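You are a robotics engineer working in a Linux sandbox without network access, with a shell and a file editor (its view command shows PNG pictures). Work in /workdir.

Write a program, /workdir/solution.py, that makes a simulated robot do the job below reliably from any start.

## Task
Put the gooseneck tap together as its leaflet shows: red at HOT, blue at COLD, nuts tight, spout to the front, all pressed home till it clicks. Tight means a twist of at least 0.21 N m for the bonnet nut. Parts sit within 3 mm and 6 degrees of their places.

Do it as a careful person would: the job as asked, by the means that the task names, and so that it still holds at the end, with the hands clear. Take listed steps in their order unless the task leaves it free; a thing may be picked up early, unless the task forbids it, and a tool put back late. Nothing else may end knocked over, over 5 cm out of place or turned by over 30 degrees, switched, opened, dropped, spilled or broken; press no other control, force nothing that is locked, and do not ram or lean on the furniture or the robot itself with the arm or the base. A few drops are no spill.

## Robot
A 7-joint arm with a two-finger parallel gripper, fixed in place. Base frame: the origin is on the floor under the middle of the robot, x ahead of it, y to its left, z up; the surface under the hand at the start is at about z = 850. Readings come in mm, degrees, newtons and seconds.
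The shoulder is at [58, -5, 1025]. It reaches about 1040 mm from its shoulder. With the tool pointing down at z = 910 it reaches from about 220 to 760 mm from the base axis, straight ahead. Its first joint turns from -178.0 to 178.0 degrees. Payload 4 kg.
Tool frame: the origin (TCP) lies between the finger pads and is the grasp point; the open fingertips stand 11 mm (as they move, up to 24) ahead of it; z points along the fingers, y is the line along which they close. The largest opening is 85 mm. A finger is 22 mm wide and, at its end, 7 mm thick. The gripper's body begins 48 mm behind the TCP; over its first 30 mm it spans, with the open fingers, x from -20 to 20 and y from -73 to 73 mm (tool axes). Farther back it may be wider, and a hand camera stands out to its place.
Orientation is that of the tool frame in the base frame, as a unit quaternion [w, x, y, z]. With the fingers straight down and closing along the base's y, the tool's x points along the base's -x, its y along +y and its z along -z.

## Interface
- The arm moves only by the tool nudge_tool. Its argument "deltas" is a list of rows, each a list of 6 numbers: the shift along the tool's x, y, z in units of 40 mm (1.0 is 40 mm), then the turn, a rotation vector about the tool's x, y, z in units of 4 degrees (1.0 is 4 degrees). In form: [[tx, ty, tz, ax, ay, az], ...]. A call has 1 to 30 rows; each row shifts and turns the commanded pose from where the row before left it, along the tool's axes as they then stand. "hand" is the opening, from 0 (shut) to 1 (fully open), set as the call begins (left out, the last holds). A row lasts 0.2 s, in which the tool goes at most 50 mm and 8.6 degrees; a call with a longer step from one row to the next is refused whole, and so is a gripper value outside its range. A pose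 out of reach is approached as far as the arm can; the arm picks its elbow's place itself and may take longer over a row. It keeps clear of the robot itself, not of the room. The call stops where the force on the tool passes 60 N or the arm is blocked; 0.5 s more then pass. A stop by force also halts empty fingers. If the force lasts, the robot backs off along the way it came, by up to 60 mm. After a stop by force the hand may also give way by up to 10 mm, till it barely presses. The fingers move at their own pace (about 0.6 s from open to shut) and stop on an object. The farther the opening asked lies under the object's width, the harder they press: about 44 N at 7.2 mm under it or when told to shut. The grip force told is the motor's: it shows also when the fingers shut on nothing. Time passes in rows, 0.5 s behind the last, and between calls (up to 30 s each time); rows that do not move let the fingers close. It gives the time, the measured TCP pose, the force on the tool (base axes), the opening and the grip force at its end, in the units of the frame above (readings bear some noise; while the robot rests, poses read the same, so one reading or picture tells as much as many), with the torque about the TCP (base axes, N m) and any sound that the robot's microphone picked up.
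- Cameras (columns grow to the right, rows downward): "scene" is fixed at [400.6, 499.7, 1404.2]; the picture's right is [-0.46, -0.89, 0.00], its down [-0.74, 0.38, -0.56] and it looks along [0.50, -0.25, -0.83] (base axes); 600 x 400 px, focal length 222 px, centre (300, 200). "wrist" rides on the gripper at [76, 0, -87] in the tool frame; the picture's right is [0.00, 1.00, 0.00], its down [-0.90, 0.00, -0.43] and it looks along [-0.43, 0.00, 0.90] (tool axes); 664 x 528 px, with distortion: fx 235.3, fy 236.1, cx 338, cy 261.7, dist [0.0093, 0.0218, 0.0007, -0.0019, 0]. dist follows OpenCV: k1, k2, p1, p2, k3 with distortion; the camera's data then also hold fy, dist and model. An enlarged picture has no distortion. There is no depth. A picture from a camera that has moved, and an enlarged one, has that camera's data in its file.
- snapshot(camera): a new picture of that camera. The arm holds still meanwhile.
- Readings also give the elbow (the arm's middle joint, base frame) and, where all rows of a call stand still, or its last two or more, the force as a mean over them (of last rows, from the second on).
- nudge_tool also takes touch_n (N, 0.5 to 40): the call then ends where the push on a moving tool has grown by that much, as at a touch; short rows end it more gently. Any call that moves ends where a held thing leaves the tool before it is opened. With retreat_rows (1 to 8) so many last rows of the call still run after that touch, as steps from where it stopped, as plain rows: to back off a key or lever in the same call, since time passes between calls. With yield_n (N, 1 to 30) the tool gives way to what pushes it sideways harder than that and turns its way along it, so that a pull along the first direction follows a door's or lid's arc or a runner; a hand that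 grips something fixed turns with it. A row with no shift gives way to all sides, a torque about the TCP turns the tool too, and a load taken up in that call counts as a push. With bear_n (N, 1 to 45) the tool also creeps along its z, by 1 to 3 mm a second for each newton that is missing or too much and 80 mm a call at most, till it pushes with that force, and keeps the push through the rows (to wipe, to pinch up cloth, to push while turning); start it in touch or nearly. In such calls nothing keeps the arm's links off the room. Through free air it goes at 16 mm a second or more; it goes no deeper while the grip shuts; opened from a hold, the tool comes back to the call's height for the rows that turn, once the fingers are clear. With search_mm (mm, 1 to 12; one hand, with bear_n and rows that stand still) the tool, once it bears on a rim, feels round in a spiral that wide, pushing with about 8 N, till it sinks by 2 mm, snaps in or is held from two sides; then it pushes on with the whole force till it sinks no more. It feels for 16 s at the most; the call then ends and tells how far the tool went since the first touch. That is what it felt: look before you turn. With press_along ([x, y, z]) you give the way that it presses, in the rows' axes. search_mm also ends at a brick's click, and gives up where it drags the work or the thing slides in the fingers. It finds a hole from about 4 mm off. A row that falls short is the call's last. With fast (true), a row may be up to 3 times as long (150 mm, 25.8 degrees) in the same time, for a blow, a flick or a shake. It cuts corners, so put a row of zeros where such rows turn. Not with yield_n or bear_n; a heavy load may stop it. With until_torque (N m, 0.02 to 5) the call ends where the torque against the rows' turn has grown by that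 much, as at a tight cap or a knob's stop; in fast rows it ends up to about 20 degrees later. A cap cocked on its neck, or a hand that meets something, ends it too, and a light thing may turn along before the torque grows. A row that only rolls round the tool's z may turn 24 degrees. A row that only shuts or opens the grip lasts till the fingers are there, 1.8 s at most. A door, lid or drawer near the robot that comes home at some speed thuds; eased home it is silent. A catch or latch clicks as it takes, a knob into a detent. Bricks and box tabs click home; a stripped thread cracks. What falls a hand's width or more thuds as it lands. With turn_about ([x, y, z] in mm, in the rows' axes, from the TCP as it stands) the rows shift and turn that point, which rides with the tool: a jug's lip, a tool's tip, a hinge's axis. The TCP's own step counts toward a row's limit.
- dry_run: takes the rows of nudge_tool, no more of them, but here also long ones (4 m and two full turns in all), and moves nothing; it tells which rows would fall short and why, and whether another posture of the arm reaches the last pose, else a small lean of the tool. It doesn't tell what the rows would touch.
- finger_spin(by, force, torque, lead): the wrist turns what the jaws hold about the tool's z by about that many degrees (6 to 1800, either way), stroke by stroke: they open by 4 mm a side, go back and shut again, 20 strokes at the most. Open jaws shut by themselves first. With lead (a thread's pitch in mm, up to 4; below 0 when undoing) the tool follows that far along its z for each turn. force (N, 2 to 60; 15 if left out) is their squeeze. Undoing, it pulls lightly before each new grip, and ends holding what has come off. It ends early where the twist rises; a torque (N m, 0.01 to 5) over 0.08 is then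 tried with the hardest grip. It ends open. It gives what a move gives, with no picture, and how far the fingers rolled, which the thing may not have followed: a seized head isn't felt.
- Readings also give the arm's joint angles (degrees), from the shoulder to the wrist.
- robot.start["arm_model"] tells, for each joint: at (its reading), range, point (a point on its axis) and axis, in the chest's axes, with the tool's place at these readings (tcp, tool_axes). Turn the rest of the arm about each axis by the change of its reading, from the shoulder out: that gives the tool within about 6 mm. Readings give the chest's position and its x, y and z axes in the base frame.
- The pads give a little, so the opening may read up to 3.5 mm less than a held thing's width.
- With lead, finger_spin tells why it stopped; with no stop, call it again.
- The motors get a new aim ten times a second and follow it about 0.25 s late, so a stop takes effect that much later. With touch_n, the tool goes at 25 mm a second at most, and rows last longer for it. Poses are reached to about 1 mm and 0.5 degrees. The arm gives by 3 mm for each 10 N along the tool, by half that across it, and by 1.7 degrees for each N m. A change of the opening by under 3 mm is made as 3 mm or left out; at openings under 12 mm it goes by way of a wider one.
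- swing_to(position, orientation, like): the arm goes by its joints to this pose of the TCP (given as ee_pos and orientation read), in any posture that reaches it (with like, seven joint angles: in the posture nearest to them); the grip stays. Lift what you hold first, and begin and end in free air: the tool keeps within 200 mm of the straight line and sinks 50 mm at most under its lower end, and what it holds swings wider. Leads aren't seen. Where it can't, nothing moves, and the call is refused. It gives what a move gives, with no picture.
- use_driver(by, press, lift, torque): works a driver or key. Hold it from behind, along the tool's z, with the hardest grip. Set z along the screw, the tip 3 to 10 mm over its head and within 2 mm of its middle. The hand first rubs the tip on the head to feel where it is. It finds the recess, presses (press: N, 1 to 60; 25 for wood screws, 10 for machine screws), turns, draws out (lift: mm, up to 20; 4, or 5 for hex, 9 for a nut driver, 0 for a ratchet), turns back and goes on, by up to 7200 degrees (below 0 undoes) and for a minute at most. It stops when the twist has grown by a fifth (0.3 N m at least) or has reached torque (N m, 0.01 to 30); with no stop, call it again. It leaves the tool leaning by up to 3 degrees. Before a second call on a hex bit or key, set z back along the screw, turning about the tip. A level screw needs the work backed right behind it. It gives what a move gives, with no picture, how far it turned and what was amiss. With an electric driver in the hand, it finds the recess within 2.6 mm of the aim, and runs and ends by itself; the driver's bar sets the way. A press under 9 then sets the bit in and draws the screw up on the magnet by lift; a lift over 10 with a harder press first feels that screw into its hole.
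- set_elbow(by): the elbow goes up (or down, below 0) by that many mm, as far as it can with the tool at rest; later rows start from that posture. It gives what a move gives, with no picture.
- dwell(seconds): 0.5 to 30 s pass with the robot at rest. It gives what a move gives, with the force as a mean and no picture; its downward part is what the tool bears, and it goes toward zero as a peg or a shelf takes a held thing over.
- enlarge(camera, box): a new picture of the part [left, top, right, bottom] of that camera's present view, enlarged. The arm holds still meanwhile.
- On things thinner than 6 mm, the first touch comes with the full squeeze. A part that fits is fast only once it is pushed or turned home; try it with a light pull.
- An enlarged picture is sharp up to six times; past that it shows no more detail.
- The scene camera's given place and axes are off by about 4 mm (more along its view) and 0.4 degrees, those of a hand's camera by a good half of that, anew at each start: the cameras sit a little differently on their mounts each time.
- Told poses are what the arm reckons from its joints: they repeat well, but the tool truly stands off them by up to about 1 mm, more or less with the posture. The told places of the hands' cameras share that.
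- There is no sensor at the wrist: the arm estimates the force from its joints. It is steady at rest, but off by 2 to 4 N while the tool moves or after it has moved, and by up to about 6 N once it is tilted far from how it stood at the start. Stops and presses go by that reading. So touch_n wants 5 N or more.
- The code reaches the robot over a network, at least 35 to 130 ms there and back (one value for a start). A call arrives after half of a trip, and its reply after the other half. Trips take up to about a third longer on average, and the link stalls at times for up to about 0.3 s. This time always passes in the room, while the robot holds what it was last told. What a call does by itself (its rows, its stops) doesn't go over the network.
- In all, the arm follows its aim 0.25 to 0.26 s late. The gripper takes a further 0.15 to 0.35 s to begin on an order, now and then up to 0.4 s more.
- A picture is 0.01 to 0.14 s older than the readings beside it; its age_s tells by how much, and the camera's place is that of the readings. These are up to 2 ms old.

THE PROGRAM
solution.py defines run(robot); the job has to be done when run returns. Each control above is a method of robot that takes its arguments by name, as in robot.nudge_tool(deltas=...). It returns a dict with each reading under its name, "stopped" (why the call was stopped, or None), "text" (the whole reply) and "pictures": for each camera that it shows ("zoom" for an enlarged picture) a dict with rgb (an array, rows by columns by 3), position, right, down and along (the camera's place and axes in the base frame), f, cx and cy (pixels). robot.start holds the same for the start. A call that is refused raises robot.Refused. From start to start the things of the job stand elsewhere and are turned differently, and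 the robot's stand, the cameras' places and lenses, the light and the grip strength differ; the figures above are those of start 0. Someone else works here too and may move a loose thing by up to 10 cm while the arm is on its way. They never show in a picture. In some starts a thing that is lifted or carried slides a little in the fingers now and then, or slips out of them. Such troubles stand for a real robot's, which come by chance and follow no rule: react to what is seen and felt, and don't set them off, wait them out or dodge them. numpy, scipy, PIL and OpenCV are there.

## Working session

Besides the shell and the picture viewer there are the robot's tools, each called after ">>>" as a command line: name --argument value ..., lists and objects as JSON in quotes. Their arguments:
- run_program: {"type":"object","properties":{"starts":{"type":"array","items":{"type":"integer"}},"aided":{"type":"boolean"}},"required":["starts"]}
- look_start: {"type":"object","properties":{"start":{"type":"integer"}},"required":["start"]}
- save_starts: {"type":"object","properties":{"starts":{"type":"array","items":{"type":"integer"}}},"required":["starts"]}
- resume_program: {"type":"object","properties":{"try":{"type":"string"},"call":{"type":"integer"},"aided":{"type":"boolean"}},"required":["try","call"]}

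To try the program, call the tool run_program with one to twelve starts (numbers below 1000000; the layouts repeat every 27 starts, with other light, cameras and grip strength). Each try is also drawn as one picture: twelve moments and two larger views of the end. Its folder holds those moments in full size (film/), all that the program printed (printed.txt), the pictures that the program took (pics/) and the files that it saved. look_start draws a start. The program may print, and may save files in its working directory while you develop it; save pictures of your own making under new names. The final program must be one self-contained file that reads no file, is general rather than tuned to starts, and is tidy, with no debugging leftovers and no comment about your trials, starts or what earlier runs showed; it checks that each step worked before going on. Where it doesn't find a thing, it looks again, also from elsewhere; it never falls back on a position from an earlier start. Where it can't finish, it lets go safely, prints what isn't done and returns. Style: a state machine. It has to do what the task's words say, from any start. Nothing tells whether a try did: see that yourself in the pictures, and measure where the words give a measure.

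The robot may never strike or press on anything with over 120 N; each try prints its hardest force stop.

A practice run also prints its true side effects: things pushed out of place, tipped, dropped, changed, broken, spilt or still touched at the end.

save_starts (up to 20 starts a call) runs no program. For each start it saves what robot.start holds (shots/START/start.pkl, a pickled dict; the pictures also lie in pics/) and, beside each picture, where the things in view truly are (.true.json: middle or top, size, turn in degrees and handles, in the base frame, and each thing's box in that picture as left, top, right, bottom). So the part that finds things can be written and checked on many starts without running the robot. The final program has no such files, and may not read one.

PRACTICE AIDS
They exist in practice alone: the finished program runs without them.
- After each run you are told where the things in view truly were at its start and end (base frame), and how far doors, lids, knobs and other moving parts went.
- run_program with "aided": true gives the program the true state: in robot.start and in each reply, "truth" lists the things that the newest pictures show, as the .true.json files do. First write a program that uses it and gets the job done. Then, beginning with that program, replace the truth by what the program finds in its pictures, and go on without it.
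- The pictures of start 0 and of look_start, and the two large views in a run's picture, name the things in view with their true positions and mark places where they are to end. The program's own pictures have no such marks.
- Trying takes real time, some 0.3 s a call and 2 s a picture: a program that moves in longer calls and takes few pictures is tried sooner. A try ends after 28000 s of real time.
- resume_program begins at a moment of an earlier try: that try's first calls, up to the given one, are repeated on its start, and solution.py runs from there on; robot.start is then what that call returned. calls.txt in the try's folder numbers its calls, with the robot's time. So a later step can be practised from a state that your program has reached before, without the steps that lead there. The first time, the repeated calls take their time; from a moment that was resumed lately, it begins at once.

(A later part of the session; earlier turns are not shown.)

```bash
cd /workdir; cat dev/sv2.py; cat dev/off.py; cat src/f_eye.py; cat dev/tail.py
```

```text
from off import *
import base
base.note=lambda *a,**k: None
def note(*a,**k): pass
g=base.Finder.find.__globals__; last=[]
g['note']=lambda *a,**k: last.append([round(float(s),2) for s,_,_ in a[2]]) if a[0]=='find' else None
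for run in sys.argv[1:]:
    d=rundir(run); st=int(d.split('start')[-1])
    if run.startswith('013'):
        job=offline('019_start0',0); vs,job.body.pose=survey_views(st); job.bench.table=job.body.pose.p[2]; job.leaflet.pose=None
    else:
        V=Views(run); job=offline(run,0); vs=[V[n] for n in sorted(V.info)[:8]]
        for v in vs: v.camera=v.camera@job.eye.error
    things=job.trays+job.loose; print(run,end=' ')
    for t in things: t.pose=None
    for kind in sorted({t.kind for t in things},key=lambda k:(-k.shape.radius,k.name))[:4]:
        t0=time.time(); P=[t for t in things if t.kind is kind]; job.finder.find(P,vs,*WHOLE_BENCH)
        T=truth(st,kind.name)
        print(f'| {kind.name} {time.time()-t0:.0f}s',last[-1],[None if p.pose is None else min([(round(norm(p.middle-t['centre'])),round(wrap(p.pose.yaw-t['yaw']))) for t in T],default=p.pose.p.round().tolist()) for p in P],end=' ',flush=True)
    print()
"""offline job from a saved state"""
from base import *
import types
src=open('/workdir/dev/tail.py').read()
exec(src[src.index('def _state(job)'):src.index('_next = Job.next')])
def offline(run,step):
    d=rundir(run); s=pickle.load(open(f'{d}/state_{step}.pkl','rb')); st=int(d.split('start')[-1].split('_')[0])
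    start=pickle.load(open(f'/workdir/shots/{st%27}/start.pkl','rb')); start['arm_model']=s['model']; start.setdefault('stopped',None); start.setdefault('text','')
    job=Job(types.SimpleNamespace(start=start,Refused=KeyError)); _restore(job,s); job.next(); return job
def place_arm(job,q,w):
    a=job.arm; a.joints=np.array(q,float); a.tool=a.aim=a.kinematics.forward(a.joints)[0]; a.opening=w


# ---------------------------------------------------------------------------------------------
# Looking with the hand camera
# ---------------------------------------------------------------------------------------------

class Eye:
    def __init__(self, arm, bench):
        self.arm, self.bench = arm, bench
        self.lens = arm.robot.start["pictures"]["wrist"]
        self.error = Pose()    # how the camera truly sits, relative to how it is told to sit
        self.offsets = []      # of the camera's told place from the tool's

    def take(self, point, radius):
        """An enlarged picture of a ball around the point, from where the hand is."""
        (height, width), f = self.lens["rgb"].shape[:2], self.lens["f"]
        q = (self.arm.tool @ MOUNT @ self.error).local(point)
        half = np.clip(radius * f * norm(q) / q[2] ** 2, height / 12, height / 2 - 2) * np.array([width / height, 1])
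        centre = np.clip((self.lens["cx"], self.lens["cy"]) + f * q[:2] / q[2], half, (width, height) - half)
        box = np.round(np.r_[centre - half, centre + half]).astype(int).tolist()
        reply = self.arm.robot.enlarge(camera="wrist", box=box)
        self.arm.listen(reply)
        picture = reply["pictures"]["zoom"]
        told = told_pose(picture)
        self.offsets.append(told.p - (told @ MOUNT.inverse()).R @ MOUNT.p - self.arm.tool.p)
        told = told.shifted(-np.median(self.offsets, 0))
        screens = [(hand_at(round(self.arm.opening)), self.arm.tool)]
        if self.bench.held:
            screens.append((self.bench.held.shape, self.arm.tool @ self.bench.grasp))
        return View(picture, told @ self.error, screens)

    def viewpoints(self, point, radius, distance, earlier, yaw, pitch):
        """Tool poses that see the ball from another side than the earlier views do, the handiest first."""
        slants, sides, scales = (g.ravel() for g in np.meshgrid((8, 20, 32, 44), np.arange(0, 360, 20), (1, 1.25, 1.6)))
        rays = level(sides) * np.sin(np.radians(slants))[:, None] + UP * np.cos(np.radians(slants))[:, None]
        cost = 2 * np.abs(slants - 26) + 300 * (scales - 1)
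        for view in earlier:
            cost = cost + 25 * np.maximum(35 - np.degrees(np.arccos(rays @ unit(view.camera.p - point) * 0.9999)), 0)
        eyes, now, found = point + rays * distance * scales[:, None], self.arm.aim, []
        spread = np.degrees(np.arcsin(np.minimum(radius / distance / scales, 1)))
        for turn, lean in itertools.product(np.arange(-180, 180, 20), (0, -20, 20) if pitch is None else (pitch,)):
            R = pointing_down(now.yaw + turn, lean)
            across, down = np.degrees(np.arctan2((-rays @ R @ MOUNT.R)[:, :2].T, -rays @ R @ MOUNT.axis))
            fits = (np.abs(across) + spread < 45) & (down - spread > -44) & (down + spread < 10)
            places = eyes - R @ MOUNT.p
            effort = 0.4 * norm(places - now.p) + 3 * abs(lean) + np.abs(across) + np.abs(down + 15)
            effort += 0.7 * abs(turn) if yaw is None else 10 * abs(wrap(now.yaw + turn - yaw))
            found += [(c, p, R) for c, p in zip((cost + effort)[fits], places[fits])]
        return (Pose(p, R) for _, p, R in sorted(found, key=lambda f: f[0]))

    def look(self, point, radius, distance=220, earlier=(), yaw=None, pitch=None):
        """Goes to where the ball around the point can be seen well, and takes its picture; None if it can't."""
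        bench, kinematics = self.bench, self.arm.kinematics
        obstacles, tries = bench.obstacles(), 0
        screens = obstacles.points[(norm(obstacles.points - point) > radius) & (obstacles.points[:, 2] > point[2])] - point
        for tool in self.viewpoints(point, radius, distance, earlier, yaw, pitch):
            if bench.height(tool) < bench.ROOM or kinematics.margin(kinematics.posture(tool)) < 12:
                continue
            if bench.clearance(tool, obstacles) < bench.ROOM:
                continue
            ray = unit(tool @ MOUNT.p - point)
            if (norm(screens - np.outer(screens @ ray, ray)) < min(0.4 * radius, 15)).sum() > 5:
                continue
            if bench.travel(tool):
                return self.take(point, radius)
            tries += 1
            if tries > 8:
                break
        return None

    def looks(self, point, radius, distance=220, earlier=()):
        """Two pictures of the ball, from different sides; fewer if it is hidden."""
        first = self.look(point, radius, distance, earlier)
        second = first and self.look(point, radius, distance, [*earlier, first])
        return [view for view in (first, second) if view]

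    def sweep(self, x, yaw):
        """Overlapping pictures of the whole bench, from high over the line at x."""
        views, R = [], pointing_down(yaw)
        for y in np.linspace(-330, 570, 8)[::1 if self.arm.tool.p[1] < 120 else -1]:
            place = np.array([x, y, TABLE_HEIGHT + 360]) - R @ MOUNT.p
            place[:2] *= min(1, 590 / norm(place[:2]))
            if self.bench.travel(Pose(place, R)):
                views.append(self.take(np.array([x, y, TABLE_HEIGHT + 15]), 205))
        return views

    def calibrate(self, body):
        """Finds how the camera sits on its mount, from views of the tap body at several turns of the hand.
        Gives the body's fit in the worst of these views."""
        views, top, self.error = [], body.pose @ (0, 0, 55), Pose()
        for turn, pitch in ((45, 0), (135, 0), (180, -25), (225, 0), (270, 25), (315, 0)):
            view = self.look(top, 75, 230, views[-2:], heading(top) + turn, pitch)
            views += [view] if view else []
        if len(views) < 4:
            return 0
        told = [view.camera for view in views]
        poses = [refine(BODY, search(BODY, [body.pose], [view], 9, 1)[0][1], [view], (9, 9, 3, 0.3, 0.3, 3))
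                 for view in views]
        x = np.r_[body.pose.p, body.pose.yaw, np.zeros(6)]

        def errors(x):
            body.pose, self.error = spun(x[3], x[:3]), Pose(x[4:7], rot(x[7:]))
            values = [[(x[2] - TABLE_HEIGHT) / 1.5], x[4:7] / 4, x[7:] / 0.5]
            for view, camera, (points, found, normals, weight) in zip(views, told, edges):
                view.camera = camera @ self.error
                across = ((view.project(body.pose @ points) - found) * normals).sum(1)
                values.append(across * weight / view.pixels_per_mm(top) / 0.4)
            return np.concatenate(values)

        for reach in (0.8, 0.8, 0.6):
            edges = []
            for view, pose in zip(views, poses):
                points, tangents = view.visible_edges(BODY, pose)
                edges.append((points, *view.nearest_edges(pose @ points, tangents @ pose.R.T, reach * view.pixels_per_mm(top))))
            x = least_squares(errors, x, loss="soft_l1", f_scale=0.5).x
            errors(x)
            poses = [body.pose] * len(views)
        self.bench.table = body.pose.p[2]
        return min(quality(BODY, body.pose, [view]) for view in views)


# ---- development only: logging ----
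import os, pickle, time, json, traceback, re
np.set_printoptions(precision=2, suppress=True, linewidth=250)
_LOG = open('log.txt', 'a')
_VIEWS = []
_ROBOT = [None]
_T0 = time.time()
def note(*a, loud=False):
    line = re.sub(r'np\.float\d+\(([^)]*)\)', r'\1', ' '.join(map(str, a))).replace('array', '')
    line = re.sub(r'\s+', ' ', line).replace('[ ', '[').replace(' ]', ']').replace(' ,', ',')
    print(f"[{getattr(_ROBOT[0], '_n', 0) - 1} {time.time() - _T0:.0f}s]", line, file=_LOG, flush=True)
    if loud: print(line[:150])
log = note
_STD = ('time_s', 'ee_pos', 'orientation', 'contact_force', 'moment', 'gripper_width', 'finger_force', 'joint angles', 'elbow', 'chest position', 'chest axes', "joints allow a turn about the tool's z of")
def _call(self, control, **kw):
    _ROBOT[0] = self.robot
    o = getattr(self.robot, control)(**kw)
    self.read(o); self.aim = self.tool
    extra = [l for l in o['text'].split('\n') if l.split(':')[0] not in _STD and l.strip()]
    k = {a: (len(b) if a == 'deltas' else np.round(b, 2).tolist()) for a, b in kw.items() if a not in ('press_along', 'like', 'orientation')}
    note('.', control[:6], str(k).replace("'", ""), f"p={self.tool.p} yaw={self.tool.yaw:.0f} tilt={180 - self.tool.tilt:.1f} F={self.force} M={self.moment} w={self.opening}/{o['finger_force']} q={self.joints.round().astype(int)}", (o['stopped'] or '')[:60], [l[:150] for l in extra if not l.startswith(('stopped', 'mean force'))] or '')
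Arm.call = _call
_take = Eye.take
def _take2(self, point, radius):
    _ROBOT[0] = self.arm.robot
    v = _take(self, point, radius)
    v.n = self.arm.robot._n - 1
    _VIEWS.append(dict(n=v.n, f=v.f, c=v.centre, camera=(v.camera.p, v.camera.R), tool=(self.arm.tool.p, self.arm.tool.R), w=self.arm.opening, point=point, radius=radius))
    pickle.dump(_VIEWS, open('views.pkl', 'wb'))
    note('. picture', np.round(point), round(radius), 'from', np.round(v.camera.p))
    return v
Eye.take = _take2
START = int(os.getcwd().split('start')[-1].split('_')[0]) if 'start' in os.getcwd() else -1
def truth(name):
    th = {}
    for cam in ('scene', 'wrist'):
        for t in json.load(open(f'/workdir/shots/{START % 27}/pics/000_{cam}.true.json'))['things']:
            if name in t['name']: th[tuple(t['centre'])] = t
    return list(th.values())
def true_place(name, p):
    t = min(truth(name), key=lambda t: norm(p - t['centre']), default=None)
    return t and f"| truth off {(p - t['centre']).round(1)} yaw {t['yaw']} tilt {t['tilt']}"

def _state(job):
    P = lambda p: None if p is None else (p.p, p.R)
    return dict(error=P(job.eye.error), offsets=job.eye.offsets, table=job.bench.table, headroom=job.bench.headroom, leaflet=P(job.leaflet.pose), body=P(job.body.pose),
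                loose=[(p.kind.name, P(p.pose)) for p in job.loose], mounted=[P(m.frame) for m in job.mounted],
                trays=[P(t.pose) for t in job.trays], lens={k: v for k, v in job.eye.lens.items()}, model=job.robot.start['arm_model'])
def _restore(job, s):
    P = lambda p: None if p is None else Pose(*p)
    job.eye.error, job.eye.offsets, job.bench.table, job.bench.headroom, job.leaflet.pose, job.body.pose = P(s['error']), s['offsets'], s['table'], s['headroom'], P(s['leaflet']), P(s['body'])
    kinds = {k.name: k for k, _ in STEPS}
    job.loose = [Part(kinds[n]) for n, _ in s['loose']]
    for p, (_, q) in zip(job.loose, s['loose']): p.pose = P(q)
    job.mounted = [Placed(k.shape, P(q)) for (k, _), q in zip(STEPS, s['mounted'])]
    job.body.shape = Shape(BODY.solids + job.mounted, BODY.lines)
    job.bench.things = [job.leaflet, job.body] + job.trays + job.loose
    for t, q in zip(job.trays, s.get('trays', ())): t.pose = P(q)
    job.sweeps = 1; job.arm.clicks = sum(k.clicks for k, _ in STEPS[:len(job.mounted)])
_next = Job.next
def _next2(self):
    n = self.robot._n - 1
    pickle.dump(_state(self), open(f'state_{len(self.mounted)}.pkl', 'wb'))
    note('#### step', len(self.mounted), 'after call', n)
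    return _next(self)
Job.next = _next2
def run(robot):
    try:
        if RESUME:
            s = pickle.load(open(RESUME, 'rb'))
            robot.start.setdefault('arm_model', s['model']); robot.start['pictures'] = dict(wrist=s['lens'])
            job = Job(robot); _restore(job, s); job.survey = lambda: State.NEXT
        else:
            job = Job(robot)
        job.run()
        note('finished')
    except Exception:
        note(traceback.format_exc()); print(traceback.format_exc())
LAY = {}
_plans = Planner.plans
def _plans2(self, part, seat, toll):
    """practice: lay a part gently on its side first"""
    if part.kind.name not in LAY: return _plans(self, part, seat, toll)
    tilt, out, obs = LAY.pop(part.kind.name), [], self.bench.obstacles(part)
    for pitch, (hold, side) in itertools.product((36, -45, -53), self.sides(part)):
        if part.kind is SPOUT_KIND and side % 180: continue
        R = pointing_down(side, pitch)
        g = self.grip(part, hold, R, self.laid(part.kind, Pose((0, 0, 0), R), tilt).shifted(-UP * 1.2), 7, obs)
        if g is not None: out.append(self.plan(part, hold, g, obs, 0, tilt))
    out = sorted((p for p in out if p.cost < np.inf), key=lambda p: p.cost)
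    return [p for p in out[:8] if self.releases(part, p.hold, p.grip, tilt, obs)] or _plans(self, part, seat, toll)
Planner.plans = _plans2
```

```bash
cd /workdir; cat src/b_models.py src/d_arm.py
```

```text
# ---------------------------------------------------------------------------------------------
# The parts of the tap, and the hand. A part's z axis points up when it is assembled. The tap
# body's x runs from HOT to COLD, and its front is toward -y.
# ---------------------------------------------------------------------------------------------

SEAT_SPACING = 51
GUIDE_OFFSET = 20.5
TABLE_HEIGHT = 850
WHOLE_BENCH = (530, 110), (260, 600)    # the middle and half the size of the area in which things are looked for
TRAY_FLOOR, TRAY_RIM = 5, 8


def body_shape():
    seat = [(15, 40), (15, 58), (12.4, 58), (12.4, 70), (9.7, 70), (9.7, 42)]
    solids = [Turned(seat, (3, 4), at=(side * SEAT_SPACING, 0, 0)) for side in (-1, 1)]
    solids += [Turned([(14, 40), (14, 64), (9.4, 64), (8.4, 63), (8.4, 42)], (1, 3)),
               Turned([(5.9, 40), (5.9, 66), (3.9, 66), (2.7, 65), (2.7, 42)], (1, 3), at=(0, GUIDE_OFFSET, 0)),
               Box((-95, 95), (-45, 45), (0, 27.5)), Box((-70, 60), (-25, 25), (27.5, 39))]
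    plate = [polyline([(-64, y, 40), (50, y, 40)], 3) for y in (-26, 26)] + [polyline([(-78, -12, 40), (-78, 12, 40)], 3)]
    block = polyline([(-95, -45, 28), (95, -45, 28), (95, 45, 28), (-95, 45, 28), (-95, -45, 28)], 6)
    return Shape(solids, plate + [block])


def cartridge_shape(colour):
    lugs = [Turned([(1.7, 8.7), (1.7, 12.1)], (1,), at=(0, 0, 27.2), axis=side * Y_AXIS, sides=4, paint=colour)
            for side in (-1, 1)]
    return Shape([Turned([(8, 0), (9, 1), (9, 7.8), (9, 18.8), (9, 30.8)], (1, 2, 3, 4), paint=colour),
                  Turned([(4, 30.8), (4, 60.9), (2.9, 62)], (1, 2))] + lugs)


def handle_shape():
    arm = [(3.8, 9), (3.4, 18.3), (4.5, 21), (4.5, 24.7), (3.3, 27.6)]
    hub = Turned([(4.2, 13), (4.2, 0), (9.5, 0), (9.5, 24), (6.5, 24), (5.4, 23), (5.4, 18)], (1, 2, 3, 4, 5), paint="metal")
    return Shape([hub] + [Turned(arm, (2,), (0, 0, 12.7), level(a), paint="metal") for a in (0., 90., 180., 270.)])


def spout_shape():
    bend = [np.array([0, 34.2 * (np.cos(a) - 1), 97 + 34.2 * np.sin(a)]) for a in np.linspace(0, np.pi, 10)]
    solids = [Turned([(8, 0), (8, 22), (13, 22), (13, 27), (10.6, 30), (7.4, 30), (7.4, 97)], (3, 4)),
              Turned([(9.4, 78.6), (9.4, 90.6), (7.4, 90.6), (7.4, 97)], (0, 1), at=(0, -68.4, 0))]
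    return Shape(solids + [Turned([(7.4, 0), (7.4, norm(b - a))], at=a, axis=b - a, paint="metal")
                           for a, b in zip(bend[:-1], bend[1:])])


def button_shape(colour):
    return Shape([Turned([(4.1, 0), (4.9, 1), (4.9, 6), (9, 6), (9, 13.5), (7.5, 15)], (0, 3, 4, 5), paint=colour)])


def rim_shape():
    walls = [Box((s * 127.5, s * 130), (-125, 125), (0, TRAY_RIM)) for s in (-1, 1)]
    walls += [Box((-130, 130), (s * 122.5, s * 125), (0, TRAY_RIM)) for s in (-1, 1)]
    around = np.array([(-1, -1, 1), (1, -1, 1), (1, 1, 1), (-1, 1, 1), (-1, -1, 1)])
    return Shape(walls, [polyline(around * (130, 125, TRAY_RIM), 3)], spacing=2)


def leaflet_shape():
    """A board on a stand. It faces -x, and its origin is the middle of its foot."""
    board = Pose((0, 0, 0), rot(Y_AXIS * 30))
    outline = [board @ corner for corner in ((0, -210, 0), (0, -210, 305), (0, 210, 305), (0, 210, 0), (0, -210, 0))]
    return Shape([Box((0.5, 8), (-210, 210), (0, 305), board)], [polyline(outline, 10)], spacing=10)


BODY = body_shape()
NUT = Shape([Turned([(15, 0), (15, 10.7)], (0, 1), sides=6),
             Turned([(14.8, 10.7), (14.8, 14.3), (5, 14.3), (5, 10.8)], (1, 2), paint="metal")],
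            [Turned([(12.5, 0), (12.5, 1)]).ring(12.5, 0)])
BELL = Shape([Turned([(4.8, 42), (9, 42), (18, 31), (18, 0), (23.2, 0), (23.2, 2.9), (21.7, 5), (21.7, 32.4), (10.9, 45),
                      (4.8, 45), (4.8, 42)], (3, 4, 7, 8, 9), paint="metal")])
ROD = Shape([Turned([(2.1, 0), (2.1, 59.6), (5, 59.7), (7, 61.6), (7, 75.7), (5, 77.8)], (0, 3, 4, 5), paint="metal")])
HANDLE, SPOUT = handle_shape(), spout_shape()
LEAFLET, RIM = leaflet_shape(), rim_shape()


ALL_ROUND = tuple(range(0, 360, 18))


@dataclass(eq=False)
class Hold:
    """A way for the fingers to close on a part."""
    width: float                 # between the fingers
    span: tuple                  # the heights between which they may touch it
    sides: tuple = ALL_ROUND     # the headings of the hand, in the part's frame
    cost: float = 0              # how much less sure it is than the part's best hold
    give: float = 5              # how much farther than to its width the fingers may close on it

    @property
    def centre(self):
        return UP * np.mean(self.span)


@dataclass(eq=False)
class Kind:
    """What is known of a kind of part. Heights are along its own axis."""
    name: str
    shape: Shape
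    period: int                  # the least turn about its axis that leaves its outline the same; 0 if it is round
    sketch: Shape = None         # a simpler shape to look for at first
    likenesses: tuple = (0,)     # the turns at which it looks much the same
    tumbles: tuple = ()          # the tilts and rolls at which it can come to rest, other than upright
    releases: tuple = ()         # the tilts at which it may be let go, to settle into one of its rests
    holds: tuple = ()            # none if it is not to be moved
    seat: float = 0              # the height of its origin in the assembled tap
    entry: float = 0             # how far over that it first reaches its seat
    engaged: float = 0           # and how far over it, it is surely past all rims
    seatings: tuple = ALL_ROUND  # the turns at which it goes in
    press: float = 0             # the force that brings it home
    clicks: bool = False
    play: float = 0              # how far its top may lean off the axis of its seat
    flat_top: bool = False       # whether the fingertips can press it home
    holder: tuple = ()           # the tray and the place on it in which it is kept, if it can't stand by itself
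    sidestep: float = 0          # how far to the front it has to come down, to pass the rod's knob

    def rests(self):
        """The poses in which it can rest, upright first."""
        return [self.shape.resting(rot(Y_AXIS * tilt) @ rot(UP * roll)) for tilt, roll in ((0, 0),) + self.tumbles]

    def headings(self, rest, step):
        """The rest, turned to all headings that look different."""
        period = 360 if 1 < rest.tilt < 179 else self.period
        count = max(1, int(period / step))
        return [spun(k * period / count) @ rest for k in range(count)]


def tray_kind(name, holders):
    """Each holder on the tray is given by its x and y, its outer and inner radius, and the height of its top."""
    solids = [Turned([(outer, TRAY_FLOOR), (outer, top), (inner, top), (inner, TRAY_FLOOR + 1)],
                     (1, 2) if inner else (1,), at=(x, y, 0)) for x, y, outer, inner, top in holders]
    return Kind(name, Shape([Placed(RIM, Pose())] + solids), 180, sketch=RIM, likenesses=(0, 90, 180, 270))


def cartridge_kind(name, colour):
    return Kind(name, cartridge_shape(colour), 180, tumbles=((90, 0),), releases=(0, 90), holds=(Hold(7.8, (38, 61)),),
                seat=42, entry=28, engaged=25, seatings=(0, 180), press=28, flat_top=True)


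def button_kind(name, colour):
    return Kind(name, button_shape(colour), 0, tumbles=((50.6, 0), (90, 0), (180, 0)), releases=(0, 90, 180),
                holds=(Hold(18, (7.3, 13.5)),), seat=108, entry=6, engaged=3.5, press=25, clicks=True, flat_top=True)


BODY_KIND = Kind("tap body", BODY, 360, likenesses=(0, 180))
PARTS_TRAY = tray_kind("parts tray", [(5, -75, 12.8, 9.5, 16.5), (75, -75, 12.8, 9.5, 16.5), (-70, -40, 6, 2.6, 28)])
TRIM_TRAY = tray_kind("trim tray", [(-80, 10, 8.7, 5.5, 11), (-20, 10, 8.7, 5.5, 11), (-75, -72, 3.5, 0, 9),
                                    (15, -72, 3.5, 0, 9), (-50, 78, 11, 8.5, 26)])
HOT_CARTRIDGE, COLD_CARTRIDGE = cartridge_kind("hot cartridge", "red"), cartridge_kind("cold cartridge", "blue")
HOT_BUTTON, COLD_BUTTON = button_kind("hot button", "red"), button_kind("cold button", "blue")
NUT_HOLD = Hold(30, (1.5, 10.5), tuple(range(30, 360, 60)))
NUT_KIND = Kind("bonnet nut", NUT, 60, tumbles=((90, 0), (180, 0)), releases=(0, 25, 45, 90, 180),
                holds=(NUT_HOLD, Hold(34.4, (1.5, 10.5), tuple(range(0, 360, 60)), 30)), seat=62, entry=42, engaged=11)
BELL_KIND = Kind("bell cover", BELL, 0, tumbles=((93, 0), (131, 0), (180, 0)), releases=(0, 20, 93, 180),
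                 holds=(Hold(43.9, (10, 32)),), seat=42, entry=62, engaged=5, press=20, play=1)
ROD_KIND = Kind("pull rod", ROD, 0, tumbles=((85.5, 0),), releases=(85.5,), holds=(Hold(14, (61.5, 75.5)),),
                seat=42, entry=24, engaged=15, press=15, play=4.5, holder=(PARTS_TRAY, (-70, -40, TRAY_FLOOR)))
SPOUT_KIND = Kind("spout", SPOUT, 360, tumbles=((93, 0), (93, 180)), releases=(0, 93),
                  holds=(Hold(14.9, (78, 100), (90, 270)), Hold(14.9, (78, 100), (0, 180), 60)),
                  seat=42, entry=22, engaged=16, seatings=(0,), press=45, clicks=True, sidestep=6,
                  holder=(TRIM_TRAY, (-50, 78, TRAY_FLOOR)))
HANDLE_KIND = Kind("cross handle", HANDLE, 90, tumbles=((40, 45), (145, 45), (180, 0)), releases=(0, 35, 77, 180),
                   holds=(Hold(34.8, (3, 17), (45, 135, 225, 315), give=20), Hold(55.2, (9.5, 16), (0, 90, 180, 270), 60)),
                   seat=90, entry=14, engaged=9, seatings=(0, 90, 180, 270), press=30, clicks=True, flat_top=True)

HOT, COLD, CENTRE, GUIDE = (-SEAT_SPACING, 0), (SEAT_SPACING, 0), (0, 0), (0, GUIDE_OFFSET)
STEPS = [(HOT_CARTRIDGE, HOT), (COLD_CARTRIDGE, COLD), (NUT_KIND, HOT), (NUT_KIND, COLD),
         (BELL_KIND, HOT), (BELL_KIND, COLD), (ROD_KIND, GUIDE), (SPOUT_KIND, CENTRE),
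         (HANDLE_KIND, HOT), (HANDLE_KIND, COLD), (HOT_BUTTON, HOT), (COLD_BUTTON, COLD)]

MOUNT = Pose((76, 0, -86.5), np.array([[0, 1, 0], [-.90032, 0, -.43523], [-.43523, 0, .90032]]).T)
FULL_OPENING = 85
PAD_HALF_WIDTH = 11


def fingertip(opening):
    """How far the fingertips stand ahead of the TCP; they move on an arc."""
    return np.sqrt(57.5 ** 2 - (opening / 2 - 5.7) ** 2) - 33


class Hand:
    """The gripper, its camera and the wrist as boxes in the tool frame."""

    def __init__(self, opening):
        w, tip = opening / 2, fingertip(opening)
        self.solids = [Box((-20, 20), (-38, 38), (-80, -48)), Box((-38, 38), (-38, 38), (-140, -76)),
                       Box((-58, -30), (-17, 17), (-135, -98)), Box((-47, 47), (-47, 47), (-355, -136)),
                       Box((-22, 22), (-22, 22), (-25, 1), MOUNT),
                       Box((30, 85), (-12, 12), (-135, -98)), Box((40, 100), (-47, 47), (-185, -140))]
        for s in (-1, 1):
            self.solids += [Box((-11, 11), (s * w, s * (w + 7.5)), (tip - 38, tip)),
                            Box((-8, 8), (s * w, s * (w + 16)), (tip - 38, tip - 7)),
                            Box((-14, 14), (s * w, s * (w + 24)), (tip - 55, tip - 32)),
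                            Box((-20, 20), (s * w, s * min(w + 34, 73)), (-80, tip - 44)),
                            Box((-14, 14), (s * 30, s * 70), (-92, tip - 64))]
        self.corners = np.vstack([b.corners for b in self.solids])
        self.axes = np.hstack([b.frame.R for b in self.solids])
        self.centres = np.hstack([b.frame.p @ b.frame.R for b in self.solids])
        self.halves = np.hstack([b.half for b in self.solids])
        self.middle, self.radius = np.zeros(3), 120

    def contains(self, points):
        return np.any([b.contains(points) for b in self.solids], 0)

    def distance(self, points):
        """The least distance of these points from the hand; below zero inside of it."""
        if not len(points):
            return np.inf
        beyond = (np.abs(points @ self.axes - self.centres) - self.halves).reshape(-1, 3)
        worst = np.maximum(np.maximum(beyond[:, 0], beyond[:, 1]), beyond[:, 2])
        least = worst.min()
        return least if least <= 0 else norm(np.maximum(beyond[worst <= least * 1.74], 0)).min()


@functools.lru_cache(None)
def hand_at(opening):
    return Hand(opening)


# ---------------------------------------------------------------------------------------------
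# The arm
# ---------------------------------------------------------------------------------------------

class Setback(Exception):
    """A step has not worked; the job looks again and goes on from what it sees."""


def blend(start, goal, step, turn_step, long_way=False):
    """Poses from just after `start` to `goal`; the turn about the vertical may go the long way round."""
    spin = wrap(goal.yaw - start.yaw)
    spin -= long_way * np.copysign(360, spin)
    rest = rotvec(rot(-UP * spin) @ goal.R @ start.R.T)
    count = int(max(norm(goal.p - start.p) / step, (abs(spin) + norm(rest)) / turn_step)) + 1
    return [Pose(start.p + (goal.p - start.p) * t, rot(UP * spin * t) @ rot(rest * t) @ start.R)
            for t in np.arange(1, count + 1) / count]


class Kinematics:
    """Foretells the joint angles, so that paths stay within reach and clear of the joints' limits."""

    def __init__(self, start):
        model = start["arm_model"]
        chest = Pose(start["chest position"], np.array(start["chest axes"]).T)
        self.at, self.limits = np.array(model["at"]), np.array(model["range"])
        self.limits[1, 0] = -20     # the upper arm not leaning far back
        self.limits[3] = 14, 140    # the elbow neither stretched out nor folded onto the arm
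        self.points, self.axes = chest @ model["point"], unit(model["axis"] @ chest.R.T)
        self.tool = chest @ Pose(model["tcp"], np.array(model["tool_axes"]).T)

    def forward(self, joints):
        R, shift, points, axes = np.eye(3), np.zeros(3), [], []
        for turn, point, axis in zip(rot(self.axes * (joints - self.at)[:, None]), self.points, self.axes):
            points.append(R @ point + shift)
            axes.append(R @ axis)
            R, shift = R @ turn, shift + R @ (point - turn @ point)
        return Pose(shift, R) @ self.tool, np.array(points), np.array(axes)

    def solve(self, pose, joints, free=np.ones(7)):
        """The joint angles nearest to the given ones that bring the tool to the pose, or None."""
        for _ in range(25):
            tool, points, axes = self.forward(joints)
            error = np.r_[(pose.p - tool.p) / 300, np.radians(rotvec(pose.R @ tool.R.T))]
            if np.abs(error).max() < 2e-3:
                return joints
            J = np.c_[np.cross(axes, tool.p - points) / 300, axes].T * free
            step = np.degrees(J.T @ np.linalg.solve(J @ J.T + 1e-3 * np.eye(6), error))
            joints = joints + step * min(1, 25 / np.abs(step).max())
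        return None

    def margin(self, joints):
        """How many degrees the joints are from their limits."""
        return -np.inf if joints is None else min((joints - self.limits[:, 0]).min(), (self.limits[:, 1] - joints).min())

    def posture(self, pose):
        """The joint angles at this pose with the elbow up, or None."""
        wrist = pose.p - 310 * pose.axis
        if norm(wrist - self.points[1]) > 735:
            return None
        joints = np.array([heading(wrist), 30, 0, 80, 0, 70, 0.])
        joints[6] = wrap(self.forward(joints)[0].yaw - pose.yaw)
        joints = self.solve(pose, joints, free=np.array([1, 1, 0, 1, 1, 1, 1]))
        return None if joints is None else wrap(joints)

    def track(self, poses, joints):
        """The joint angles after following the poses, or None where the arm could not."""
        least = min(3, self.margin(joints) - 1)
        for pose in poses:
            joints = self.solve(pose, joints)
            if self.margin(joints) < least:
                return None
        return joints


class Arm:
    """Moves the robot through poses, and keeps its latest readings."""

    def __init__(self, robot):
        self.robot, self.kinematics = robot, Kinematics(robot.start)
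        self.clicks = 0    # how many parts have been heard to snap in, and not to pop out again
        self.read(robot.start)
        self.aim = self.tool

    def read(self, reply):
        w, x, y, z = reply["orientation"]
        self.tool = Pose(reply["ee_pos"], Rotation.from_quat([x, y, z, w]).as_matrix())
        self.joints, self.opening = np.array(reply["joint angles"]), reply["gripper_width"]
        self.force, self.moment = np.array(reply["contact_force"]), np.array(reply["moment"])
        self.stopped = bool(reply["stopped"]) or "out of reach" in reply["text"]
        self.listen(reply)

    def listen(self, reply):
        for line in reply["text"].splitlines():
            if line.startswith("heard"):
                self.clicks += line.count("snap") + line.count("click") - line.count("pop")

    def call(self, control, **arguments):
        self.read(getattr(self.robot, control)(**arguments))
        self.aim = self.tool

    def follow(self, poses, **options):
        """Goes through the poses, one row each; tells whether it came to the end."""
        for first in range(0, len(poses), 30):
            rows, aim = [], self.aim
            for pose in poses[first:first + 30]:
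                rows.append(np.r_[aim.local(pose.p) / 40, rotvec(aim.R.T @ pose.R) / 4].tolist())
                aim = pose
            self.call("nudge_tool", deltas=rows, **options)
            if self.stopped:
                return False
            # Rows count from the commanded pose, which friction keeps a little off the measured one.
            if "bear_n" not in options and norm(aim.p - self.tool.p) < 2:
                self.aim = aim.turned(rot(0.2 * rotvec(self.tool.R @ aim.R.T))).shifted(0.2 * (self.tool.p - aim.p))
        return True

    def move(self, goal, step=20, **options):
        return self.follow(blend(self.aim, goal, step, 6) + [goal], **options)

    def lower(self, goal, step):
        """Goes gently down to the goal; tells whether it got there. As the force reading may deceive, only a touch
        that comes twice at the same height ends it."""
        touched = np.inf
        while not self.move(goal, step, touch_n=7):
            if self.tool.p[2] > touched - 2:
                return False
            touched = self.tool.p[2]
        return True

    def wait(self, rows, **options):
        return self.follow([self.aim] * rows, **options)

    def set_hand(self, opening):
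        self.wait(2, hand=float(np.clip(opening / FULL_OPENING, 0, 1)))

    def press(self, force, poses=None, **options):
        """Bears straight down with that force, at rest or through the poses."""
        self.follow(poses or [self.aim] * 4, bear_n=force, press_along=(-self.aim.R[2]).tolist(), **options)

    def raise_elbow(self):
        """The elbow sinks sideways as the arm works; this brings it back to the top."""
        upright = self.kinematics.posture(self.tool)
        if self.kinematics.margin(upright) > 5 and abs(self.joints[2]) > 35:
            self.call("set_elbow", by=200)

    def swing_to(self, tool):
        """Goes to the pose by the joints, into the posture with the elbow up."""
        x, y, z, w = Rotation.from_matrix(tool.R).as_quat().tolist()
        self.call("swing_to", position=tool.p.tolist(), orientation=[w, x, y, z],
                  like=self.kinematics.posture(tool).tolist())
```

```bash
cd /workdir; cat src/e_bench.py src/h_planner.py; cat dev/base.py
```

```text
# ---------------------------------------------------------------------------------------------
# The bench as far as it is known, and clear paths over it
# ---------------------------------------------------------------------------------------------

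class Thing:
    def __init__(self, shape, pose=None):
        self.shape, self.pose = shape, pose

    @property
    def middle(self):
        return self.pose @ self.shape.middle

    @property
    def points(self):
        return self.pose @ self.shape.surface

    @property
    def foot(self):
        """The point under its middle, at the height on which it rests."""
        return np.r_[self.middle[:2], self.points[:, 2].min()]


class Part(Thing):
    """A part of the tap, or a tray."""

    def __init__(self, kind):
        super().__init__(kind.shape)
        self.kind = kind
        self.upright = kind.shape.radius > 15    # whether it may be taken to stand as it is assembled
        self.failed_grips = []    # the tool's axes where it has gripped in vain
        self.decoys = []          # places where something only looked like this part

    @property
    def rests(self):
        return self.kind.rests[:1 if self.upright else None]

    @property
    def stowed(self):
        return bool(self.kind.holder) and self.pose.tilt < 20


class Obstacles:
    def __init__(self, things, floor):
        self.points, self.floor = np.vstack([t.points for t in things] + [np.zeros((1, 3))]), floor
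        self.tree = cKDTree(self.points)

    def near(self, point, radius):
        return self.points[self.tree.query_ball_point(point, radius)]

    def apart(self, places, height):
        """How far the places are, seen from above, from all that stands higher than that over the floor."""
        return cKDTree(self.points[self.points[:, 2] > self.floor + height, :2]).query(places[:, :2])[0]

    def from_hand(self, tool, opening):
        """The hand's distance from the things; its palm and camera also count against the trays' rims."""
        hand = hand_at(round(opening))
        near = self.near(tool @ (0, 0, -130), 270)
        lowest = (tool @ hand.corners[hand.corners[:, 2] < -45])[:, 2].min()
        return min(hand.distance(tool.local(near)), lowest - self.floor - TRAY_RIM)

    def from_shape(self, shape, pose):
        return self.tree.query(pose @ shape.surface[::2], distance_upper_bound=60)[0].min() - 2


class Bench:
    """Knows what stands where and what the hand holds, and takes the hand from place to place."""
    ROOM = 18
    HOME = Pose((420, 60, 1200), pointing_down(-150))

    def __init__(self, arm):
        self.arm, self.things, self.table = arm, [], TABLE_HEIGHT
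        self.held, self.hold, self.grasp = None, None, None    # the part in the hand, how, and its pose in the tool's frame
        self.trays = {kind: Part(kind) for kind in (PARTS_TRAY, TRIM_TRAY)}
        self.headroom = 150    # the height over the table at which things may stand unseen

    def standing(self, *but):
        return [t for t in self.things if t.pose is not None and t is not self.held and t not in but]

    def holder(self, part):
        """The pose of the holder in which the part is kept; None if it has none that is known."""
        tray, place = part.kind.holder or (None, None)
        return tray and self.trays[tray].pose and self.trays[tray].pose @ Pose(place)

    def outside(self, points):
        """How far the points are outside of the working area: the trays, and the strip between them."""
        trays = [tray.pose.p[:2] for tray in self.trays.values() if tray.pose is not None]
        if len(trays) < 2:
            return np.zeros(points.shape[:-1])
        return np.abs(points[..., None, :2] - np.linspace(*trays, 30)).max(-1).min(-1) - 125

    def floor(self, centre, half, step, *raised):
        """A grid of places on the table, or on whichever of the trays and the `raised` (thing, length, width, height)
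        stands there."""
        ticks = [np.arange(c - h, c + h, step) for c, h in zip(centre, half)]
        places = np.stack(np.meshgrid(*ticks, [self.table]), -1).reshape(-1, 3)
        trays = [(tray, *size) for tray in self.trays.values() for size in ((131, 126, TRAY_RIM), (126, 121, TRAY_FLOOR))]
        for thing, length, width, height in trays + list(raised):
            if thing.pose is not None:
                places[(np.abs(thing.pose.local(places))[:, :2] < (length, width)).all(1), 2] = self.table + height
        return places

    def obstacles(self, *but):
        return Obstacles(self.standing(*but), self.table)

    def height(self, tool):
        """How far the hand and its load would be over the headroom, at that pose."""
        points = hand_at(round(self.arm.opening)).corners
        if self.held:
            points = np.vstack([points, self.grasp @ self.held.shape.surface])
        return (tool @ points)[:, 2].min() - self.table - self.headroom

    def clearance(self, tool, obstacles):
        """The room around the hand as it is now, with what it holds, if it were at that pose."""
        room = min(obstacles.from_hand(tool, self.arm.opening), self.height(tool))
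        return min(room, obstacles.from_shape(self.held.shape, tool @ self.grasp)) if self.held else room

    def above(self, tool, least=0):
        """The first pose straight over this one, higher by `least` at least, that is clear enough to travel from."""
        goal, obstacles = tool.shifted(UP * max(least, self.ROOM - self.height(tool))), self.obstacles()
        while self.clearance(goal, obstacles) < 10:
            goal = goal.shifted(UP * 10)
        return goal

    def detours(self, start, goal):
        """Lists of corners from start to goal: the straight way first, then ever higher and nearer to the robot."""
        yield [goal]
        for rise, reach in ((0, 900), (40, 900), (90, 680), (40, 600), (140, 600), (90, 480), (200, 520)):
            height = min(max(start.p[2], goal.p[2]) + rise, self.table + 350)
            up, over = (Pose(np.r_[end.p[:2] * min(1, reach / norm(end.p[:2])), max(height, end.p[2])], end.R)
                        for end in (start, goal))
            yield [up, over, goal]
            middle = level(heading(up.p + over.p)) * 460 + UP * height
            yield [up, Pose(middle, pointing_down(heading(middle) + 180)), over, goal]

    def route(self, goal):
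        """A clear path to the goal that the arm can follow, as a list of poses; or None."""
        arm, obstacles = self.arm, self.obstacles()
        ends = [(end.p, self.clearance(end, obstacles)) for end in (arm.aim, goal)]

        def clear(pose):
            needed = min([self.ROOM] + [min(room - 1, 9) + 0.1 * norm((pose.p - end)[:2]) for end, room in ends])
            over_table = pose.p[0] > min(arm.aim.p[0], goal.p[0], 400) - 15
            return (over_table or not self.held) and self.clearance(pose, obstacles) >= needed

        for corners in self.detours(arm.aim, goal):
            path, start, joints = [], arm.aim, arm.joints
            for corner in corners:
                for long_way in (False, True)[:1 + (abs(wrap(corner.yaw - start.yaw)) > 1)]:
                    leg = blend(start, corner, 24 if self.held else 35, 7.5, long_way)
                    after = arm.kinematics.track(leg[::-2][::-1], joints)
                    if after is not None and all(map(clear, leg)):
                        path, start, joints = path + leg + [corner], corner, after
                        break
                else:
                    break
            else:
                return path + [goal]
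        return None

    def travel(self, goal):
        """Takes the hand to the goal; tells whether there was a way."""
        self.arm.raise_elbow()
        path = self.route(goal)
        if path and not self.arm.follow(path):
            raise Setback("the arm was stopped on its way")
        return bool(path)

    def withdraw(self):
        """Lifts the hand straight up until it is clear."""
        self.arm.move(self.above(self.arm.aim), 15)

    def go_home(self):
        """Swings the arm, high over everything, into its upright posture."""
        arm = self.arm
        reach = min(1, 450 / norm(arm.aim.p[:2]))
        high = Pose(np.r_[arm.aim.p[:2] * reach, self.HOME.p[2]], pointing_down(arm.aim.yaw))
        if not self.travel(high):
            arm.move(Pose(np.r_[arm.aim.p[:2], high.p[2]], arm.aim.R))
        if arm.tool.p[2] > high.p[2] - 30:
            arm.swing_to(self.HOME)


# ---------------------------------------------------------------------------------------------
# Choosing grips
# ---------------------------------------------------------------------------------------------

# `release` is the tilt at which the part is to be set down, or None if it goes straight to its seat.
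Plan = collections.namedtuple("Plan", "cost hold grip opening release")


class Planner:
    """A grip is the tool's pose in the part's frame. The hand always comes straight down to it."""
    STEEPEST = 62    # the most that the hand may be pitched close to the table

    def __init__(self, bench):
        self.bench, self.kinematics = bench, bench.arm.kinematics

    def strain(self, tool, opening, obstacles):
        """How awkward it is to come down to this pose: 0 if easy, infinite if it can't be done."""
        margin = min(self.kinematics.margin(self.kinematics.posture(tool.shifted(UP * rise))) for rise in (0, 85))
        if margin < 7:
            return np.inf
        room = min(obstacles.from_hand(tool.shifted(UP * rise), opening) for rise in (0, 20, 45, 80))
        return np.inf if room < 1 else max(0, 25 - margin) + 4 * max(0, 9 - room)

    def handiest(self, tools, opening, obstacles):
        """The indices of those tool poses that can be reached, the handiest first."""
        costs = [self.strain(tool, opening, obstacles) + 0.02 * abs(wrap(tool.yaw - self.bench.arm.tool.yaw))
                 for tool in tools]
        return [i for i in np.argsort(costs) if costs[i] < np.inf]

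    @staticmethod
    def sides(part):
        """The holds, each with a heading of the hand, at which the fingers close on the part level."""
        high_side, sides = heading(part.pose.R[2]), []
        for hold in part.kind.holds:
            if not 14 < part.pose.tilt < 166:
                sides += [(hold, side) for side in hold.sides]
            elif hold.sides is ALL_ROUND:
                sides += [(hold, high_side), (hold, high_side + 180)]
            else:
                sides += [(hold, side) for side in hold.sides if abs(wrap(side - high_side, 180)) < 16]
        return sides

    def grip(self, part, hold, R, rest, drop, obstacles):
        """The grip with these tool axes at which the pads cover most of the part, or None. The fingertips stay off the
        surface it lies on and off its neighbours, and reach at most `drop` under zero when it is brought to `rest`."""
        if angle_between(part.pose.R @ R[:, 2], -UP) > self.STEEPEST:
            return None
        tip = fingertip(hold.width)
        across, depth = (g.ravel() for g in np.meshgrid(np.arange(-14, 14.1, 1), np.arange(-3, 14.1, 0.5)))
        places = hold.centre - np.outer(across, R[:, 0]) - np.outer(tip - depth, R[:, 2])
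        corners = places[:, None] + np.array([(-PAD_HALF_WIDTH, 0, tip), (PAD_HALF_WIDTH, 0, tip)]) @ R.T
        on_pad = (np.outer(np.linspace(*hold.span, 9), UP) - places[:, None]) @ R
        margins = np.minimum(PAD_HALF_WIDTH - np.abs(on_pad[..., 0]), tip - on_pad[..., 2])
        contact = np.clip(margins / 3, 0, 1).mean(1) * np.ptp(hold.span)
        under = np.maximum(-(rest @ corners)[..., 2].min(1), 0)
        floor = max(part.foot[2], self.bench.table)
        allowed = (under <= drop + 0.01) & ((part.pose @ corners)[..., 2].min(1) > floor + 1.2)
        near = (part.pose.local(obstacles.near(part.pose @ hold.centre, hold.width / 2 + 25)) - hold.centre) @ R
        x, _, z = near[np.abs(np.abs(near[:, 1]) - hold.width / 2 - 6) < 7].T
        allowed &= ~((np.abs(x + across[:, None]) < PAD_HALF_WIDTH + 3.5) & (z < depth[:, None] + 2.5)).any(1)
        merit = contact - 0.3 * under - 0.05 * np.hypot(across, depth - 8)
        merit[~allowed | (contact < 2.5)] = -np.inf
        grip = Pose(places[merit.argmax()], R)
        if merit.max() == -np.inf:
            return None
        on_the_way = [(part.pose @ grip).shifted(UP * rise).local(part.points) for rise in (0, 20)]
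        return grip if hand_at(round(hold.width + 7)).distance(np.vstack(on_the_way)) > 0.5 else None

    def plan(self, part, hold, grip, obstacles, cost, release):
        """The plan to take the part by this grip, with the fingers as wide as there is room for."""
        tool = part.pose @ grip
        cost += hold.cost + 0.02 * abs(wrap(tool.yaw - self.bench.arm.tool.yaw))
        cost += sum(60 * (tool.R.T @ failed)[1, 1] ** 20 * max(tool.axis @ failed[:, 2], 0) ** 6
                    for failed in part.failed_grips)
        plans = [Plan(cost + self.strain(tool, opening, obstacles) + extra, hold, grip, opening, release)
                 for opening, extra in ((hold.width + 13, 0), (hold.width + 7, 6))]
        return min(plans, key=lambda plan: plan.cost)

    def plans_to_seat(self, part, seat, obstacles):
        """Grips by which the part can be put straight into its seat. The more they lean, the less exact they are."""
        kind, plans, at_seat = part.kind, [], {}
        for lean in (0, 6, 12, 24, 30, 36, 48, 60, 70, 80):
            base = lean ** 2 / 10 + 10 * (lean > 0)
            if min([plan.cost for plan in plans], default=np.inf) < base:
                break
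            for pitch, (hold, side) in itertools.product({-lean, lean}, self.sides(part)):
                grip = self.grip(part, hold, pointing_down(side, pitch), Pose(-UP * hold.span[0]), 0, obstacles)
                if grip is None:
                    continue
                keys = [(hold, pitch, round(side + turn) % 360) for turn in kind.seatings]
                for key, turn in zip(keys, kind.seatings):
                    if key not in at_seat:
                        at_seat[key] = self.strain(seat @ spun(turn) @ grip, hold.width + 7, obstacles)
                cost = base + min(at_seat[key] for key in keys)
                if cost < np.inf:
                    plans.append(self.plan(part, hold, grip, obstacles, cost, None))
        return plans

    @staticmethod
    def laid(kind, grip, tilt):
        """The part's pose when the hand pitches it to that tilt and it touches a floor at zero."""
        pitch = np.degrees(np.arctan2(-grip.R[2, 0], -grip.R[2, 2]))
        return kind.shape.resting(pointing_down(0, pitch - np.copysign(tilt, pitch)) @ grip.R.T)

    def spots(self, part, obstacles):
        """The few free places, on the trays or between them, at which the part is best set down; or else its own."""
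        places = self.bench.floor(*WHOLE_BENCH, 10)
        places = places[self.bench.outside(places) < -45]
        room = obstacles.apart(places, 0) - part.shape.radius
        costs = np.abs(norm(places[:, :2]) - 520) / 2 + 5 * np.maximum(25 - room, 0)
        costs += 1.5 * np.maximum(130 - obstacles.apart(places, 20), 0) + 30 * (places[:, 2] == self.bench.table)
        spots = []
        for i in np.argsort(costs):
            if len(spots) < 5 and room[i] > 0 and all(norm(places[i] - spot) > 80 for spot in spots):
                spots.append(places[i])
        return spots or [part.foot]

    def releases(self, part, hold, grip, tilt, obstacles):
        """The handiest tool poses that set the part down at that tilt, as (cost, pose). A part that is laid on its
        side is to point where the hand can come from, to stand it up."""
        laid, found = self.laid(part.kind, grip, tilt), []
        if 180 - (laid @ grip).tilt > self.STEEPEST:
            return []
        laid = laid.shifted(UP * max(0, 1.2 - (laid @ grip @ hand_at(round(hold.width)).corners)[:, 2].min()))
        if part.kind.holder and tilt == 0:
            holder = self.bench.holder(part)
            laid, spots = Pose(R=laid.R), [holder.p] if holder else []
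        else:
            spots = self.spots(part, obstacles)
        for spot in spots:
            for pose in (spun(yaw, spot) @ laid for yaw in range(0, 360, 30)):
                cost = self.strain(pose @ grip, hold.width + 10, obstacles)
                if cost < np.inf and 80 < tilt < 100:
                    leans = pointing_down(heading(pose.axis), -53), pointing_down(heading(-pose.axis), 36)
                    regrips = [Pose(pose @ hold.centre, R) @ Pose((0, 0, -14)) for R in leans]
                    cost += min(self.strain(tool, hold.width + 7, obstacles) for tool in regrips)
                found += [(cost, pose @ grip)] if cost < np.inf else []
            if sum(cost < 15 for cost, _ in found) > 3:
                break
        return sorted(found, key=lambda f: f[0])[:6]

    def plans_to_set_down(self, part, obstacles, toll, plans):
        """Adds grips by which the part can be set down nearer to upright, or else at a handier spot."""
        now, at_spot = part.pose.tilt, {}
        for tilt, lean in itertools.product(part.kind.releases, (0, 6, 12, 24, 36, 45, 53, 60)):
            base = toll + tilt / 2 + lean ** 2 / 100 + 100 * (tilt > max(now - 35, 0))
            if tilt > now + 45 or min([plan.cost for plan in plans], default=np.inf) < base:
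                continue
            pitches = {round(sign * (now + way * lean)) for sign in (-1, 1) for way in (-1, 1)}
            pitches = [pitch for pitch in pitches if abs(abs(pitch) - tilt) <= self.STEEPEST and abs(pitch) <= 180]
            for pitch, (hold, side) in itertools.product(pitches, self.sides(part)):
                R = pointing_down(side, pitch)
                rest = self.laid(part.kind, Pose((0, 0, 0), R), tilt).shifted(-UP * 1.2)
                grip = self.grip(part, hold, R, rest, 7 if tilt else 1, obstacles)
                if grip is None:
                    continue
                plan = self.plan(part, hold, grip, obstacles, base + (abs(pitch) - tilt) ** 2 / 100, tilt)
                if plan.cost < np.inf and (hold, pitch, tilt) not in at_spot:
                    releases = self.releases(part, hold, grip, tilt, obstacles)
                    at_spot[hold, pitch, tilt] = releases[0][0] if releases else np.inf
                plans.append(plan._replace(cost=plan.cost + at_spot.get((hold, pitch, tilt), np.inf)))
        return plans

    def plans(self, part, seat, toll):
        """All ways to take the part, the handiest first. `toll` is the cost of setting it down on the way."""
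        obstacles = self.bench.obstacles(part)
        plans = self.plans_to_set_down(part, obstacles, toll, self.plans_to_seat(part, seat, obstacles))
        return sorted((plan for plan in plans if plan.cost < np.inf), key=lambda plan: plan.cost)
import pickle,sys,glob,json,time
for f in sorted(glob.glob('/workdir/src/[a-y]_*.py')): exec(compile(open(f).read(),f,'exec'))
np.set_printoptions(precision=2,suppress=True,linewidth=170)
def draw(v,items,scale=2,crop=True,m=25,others=(),txt=''):
    im=cv2.resize(np.ascontiguousarray(v.rgb[...,::-1]),None,fx=scale,fy=scale,interpolation=cv2.INTER_CUBIC); A=[]
    for sh,pose in items:
        U=(v.project(pose@v.visible_edges(sh,pose,others)[0])+.5)*scale-.5; A.append(U)
        for u in U: cv2.circle(im,(int(u[0]*16),int(u[1]*16)),int(4*scale+8),(0,255,0),-1,cv2.LINE_AA,4)
    U=np.vstack(A) if A else []
    if crop and len(U):
        lo=np.maximum(U.min(0)-m,0).astype(int); hi=(U.max(0)+m).astype(int); im=im[lo[1]:hi[1],lo[0]:hi[0]].copy()
    return im
def sheet(ims,cols,out,size=None,txt=None):
    if size: ims=[cv2.resize(i,None,fx=size/max(i.shape[:2]),fy=size/max(i.shape[:2]),interpolation=cv2.INTER_AREA) if i.size else np.zeros((9,9,3),np.uint8) for i in ims]
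    h=max(i.shape[0] for i in ims); w=max(i.shape[1] for i in ims); M=np.zeros(((len(ims)+cols-1)//cols*h,cols*w,3),np.uint8)
    for k,i in enumerate(ims):
        M[k//cols*h:k//cols*h+i.shape[0],k%cols*w:k%cols*w+i.shape[1]]=i
        if txt: cv2.putText(M,str(txt[k]),(k%cols*w+3,k//cols*h+14),0,.45,(0,255,255),1)
    cv2.imwrite(out,M)
def loadpic(run,n):
    d=json.load(open(f'/workdir/runs/{run}/pics/{n:03d}_zoom.json')); d['rgb']=cv2.imread(f'/workdir/runs/{run}/pics/{n:03d}_zoom.png')[...,::-1].copy(); return d
def mkview(pic,mount,off,w=85):
    told=Pose(np.array(pic['position'])-off,np.array([pic['right'],pic['down'],pic['along']]).T)
    return View(pic,told@Pose(mount[:3],rot(mount[3:])),told@MOUNT.inverse(),w)
def truth(start,name):
    th={}
    for cam in ('scene','wrist'):
        for t in json.load(open(f'/workdir/shots/{start%27}/pics/000_{cam}.true.json'))['things']:
            if name in t['name']: th[tuple(t['centre'])]=t
    return list(th.values())
def rundir(run):
    return run if run.startswith('/') else sorted(glob.glob(f'/workdir/runs/{run}*'))[-1]
class Views(dict):
    def __init__(s,run):
        d=rundir(run); s.info={}; V=pickle.load(open(d+'/views.pkl','rb'))
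        files=sorted(glob.glob(d+'/pics/*_zoom.png'),key=lambda f:int(f.split('/')[-1].split('_')[0]))
        files=files[-len(V):]
        for v,f in zip(V,files): s.info[v['n']]=(v,f)
    def __missing__(s,n):
        v,f=s.info[n]; s[n]=View(dict(rgb=cv2.imread(f)[...,::-1].copy(),f=v['f'],cx=v['c'][0],cy=v['c'][1]),Pose(*v['camera']),[(hand_at(round(v['w'])),Pose(*v['tool']))]); s[n].tool=Pose(*v['tool']); s[n].point=v['point']; return s[n]
def alltruth(start):
    th={}
    for cam in ('scene','wrist'):
        for t in json.load(open(f'/workdir/shots/{start%27}/pics/000_{cam}.true.json'))['things']: th[(t['name'],tuple(t['centre']))]=t
    return list(th.values())
def survey_views(start,calibrated=True):
    d=f'/workdir/runs/013_start{start}'; V=Views(d); vs=[V[n] for n in sorted(V.info)[:8]]
    import os
    if calibrated and os.path.exists(d+'/cal.pkl'):
        c=pickle.load(open(d+'/cal.pkl','rb'))
        for v in vs: v.camera=v.camera@Pose(c['p'],c['R'])
        return vs,Pose(*c['body'])
    t=truth(start,'tap body')[0]
    return vs,spun(t['yaw'],np.r_[t['centre'][:2],850])
def note(*a,**k): print(*a)
def true_place(*a): return ''
```

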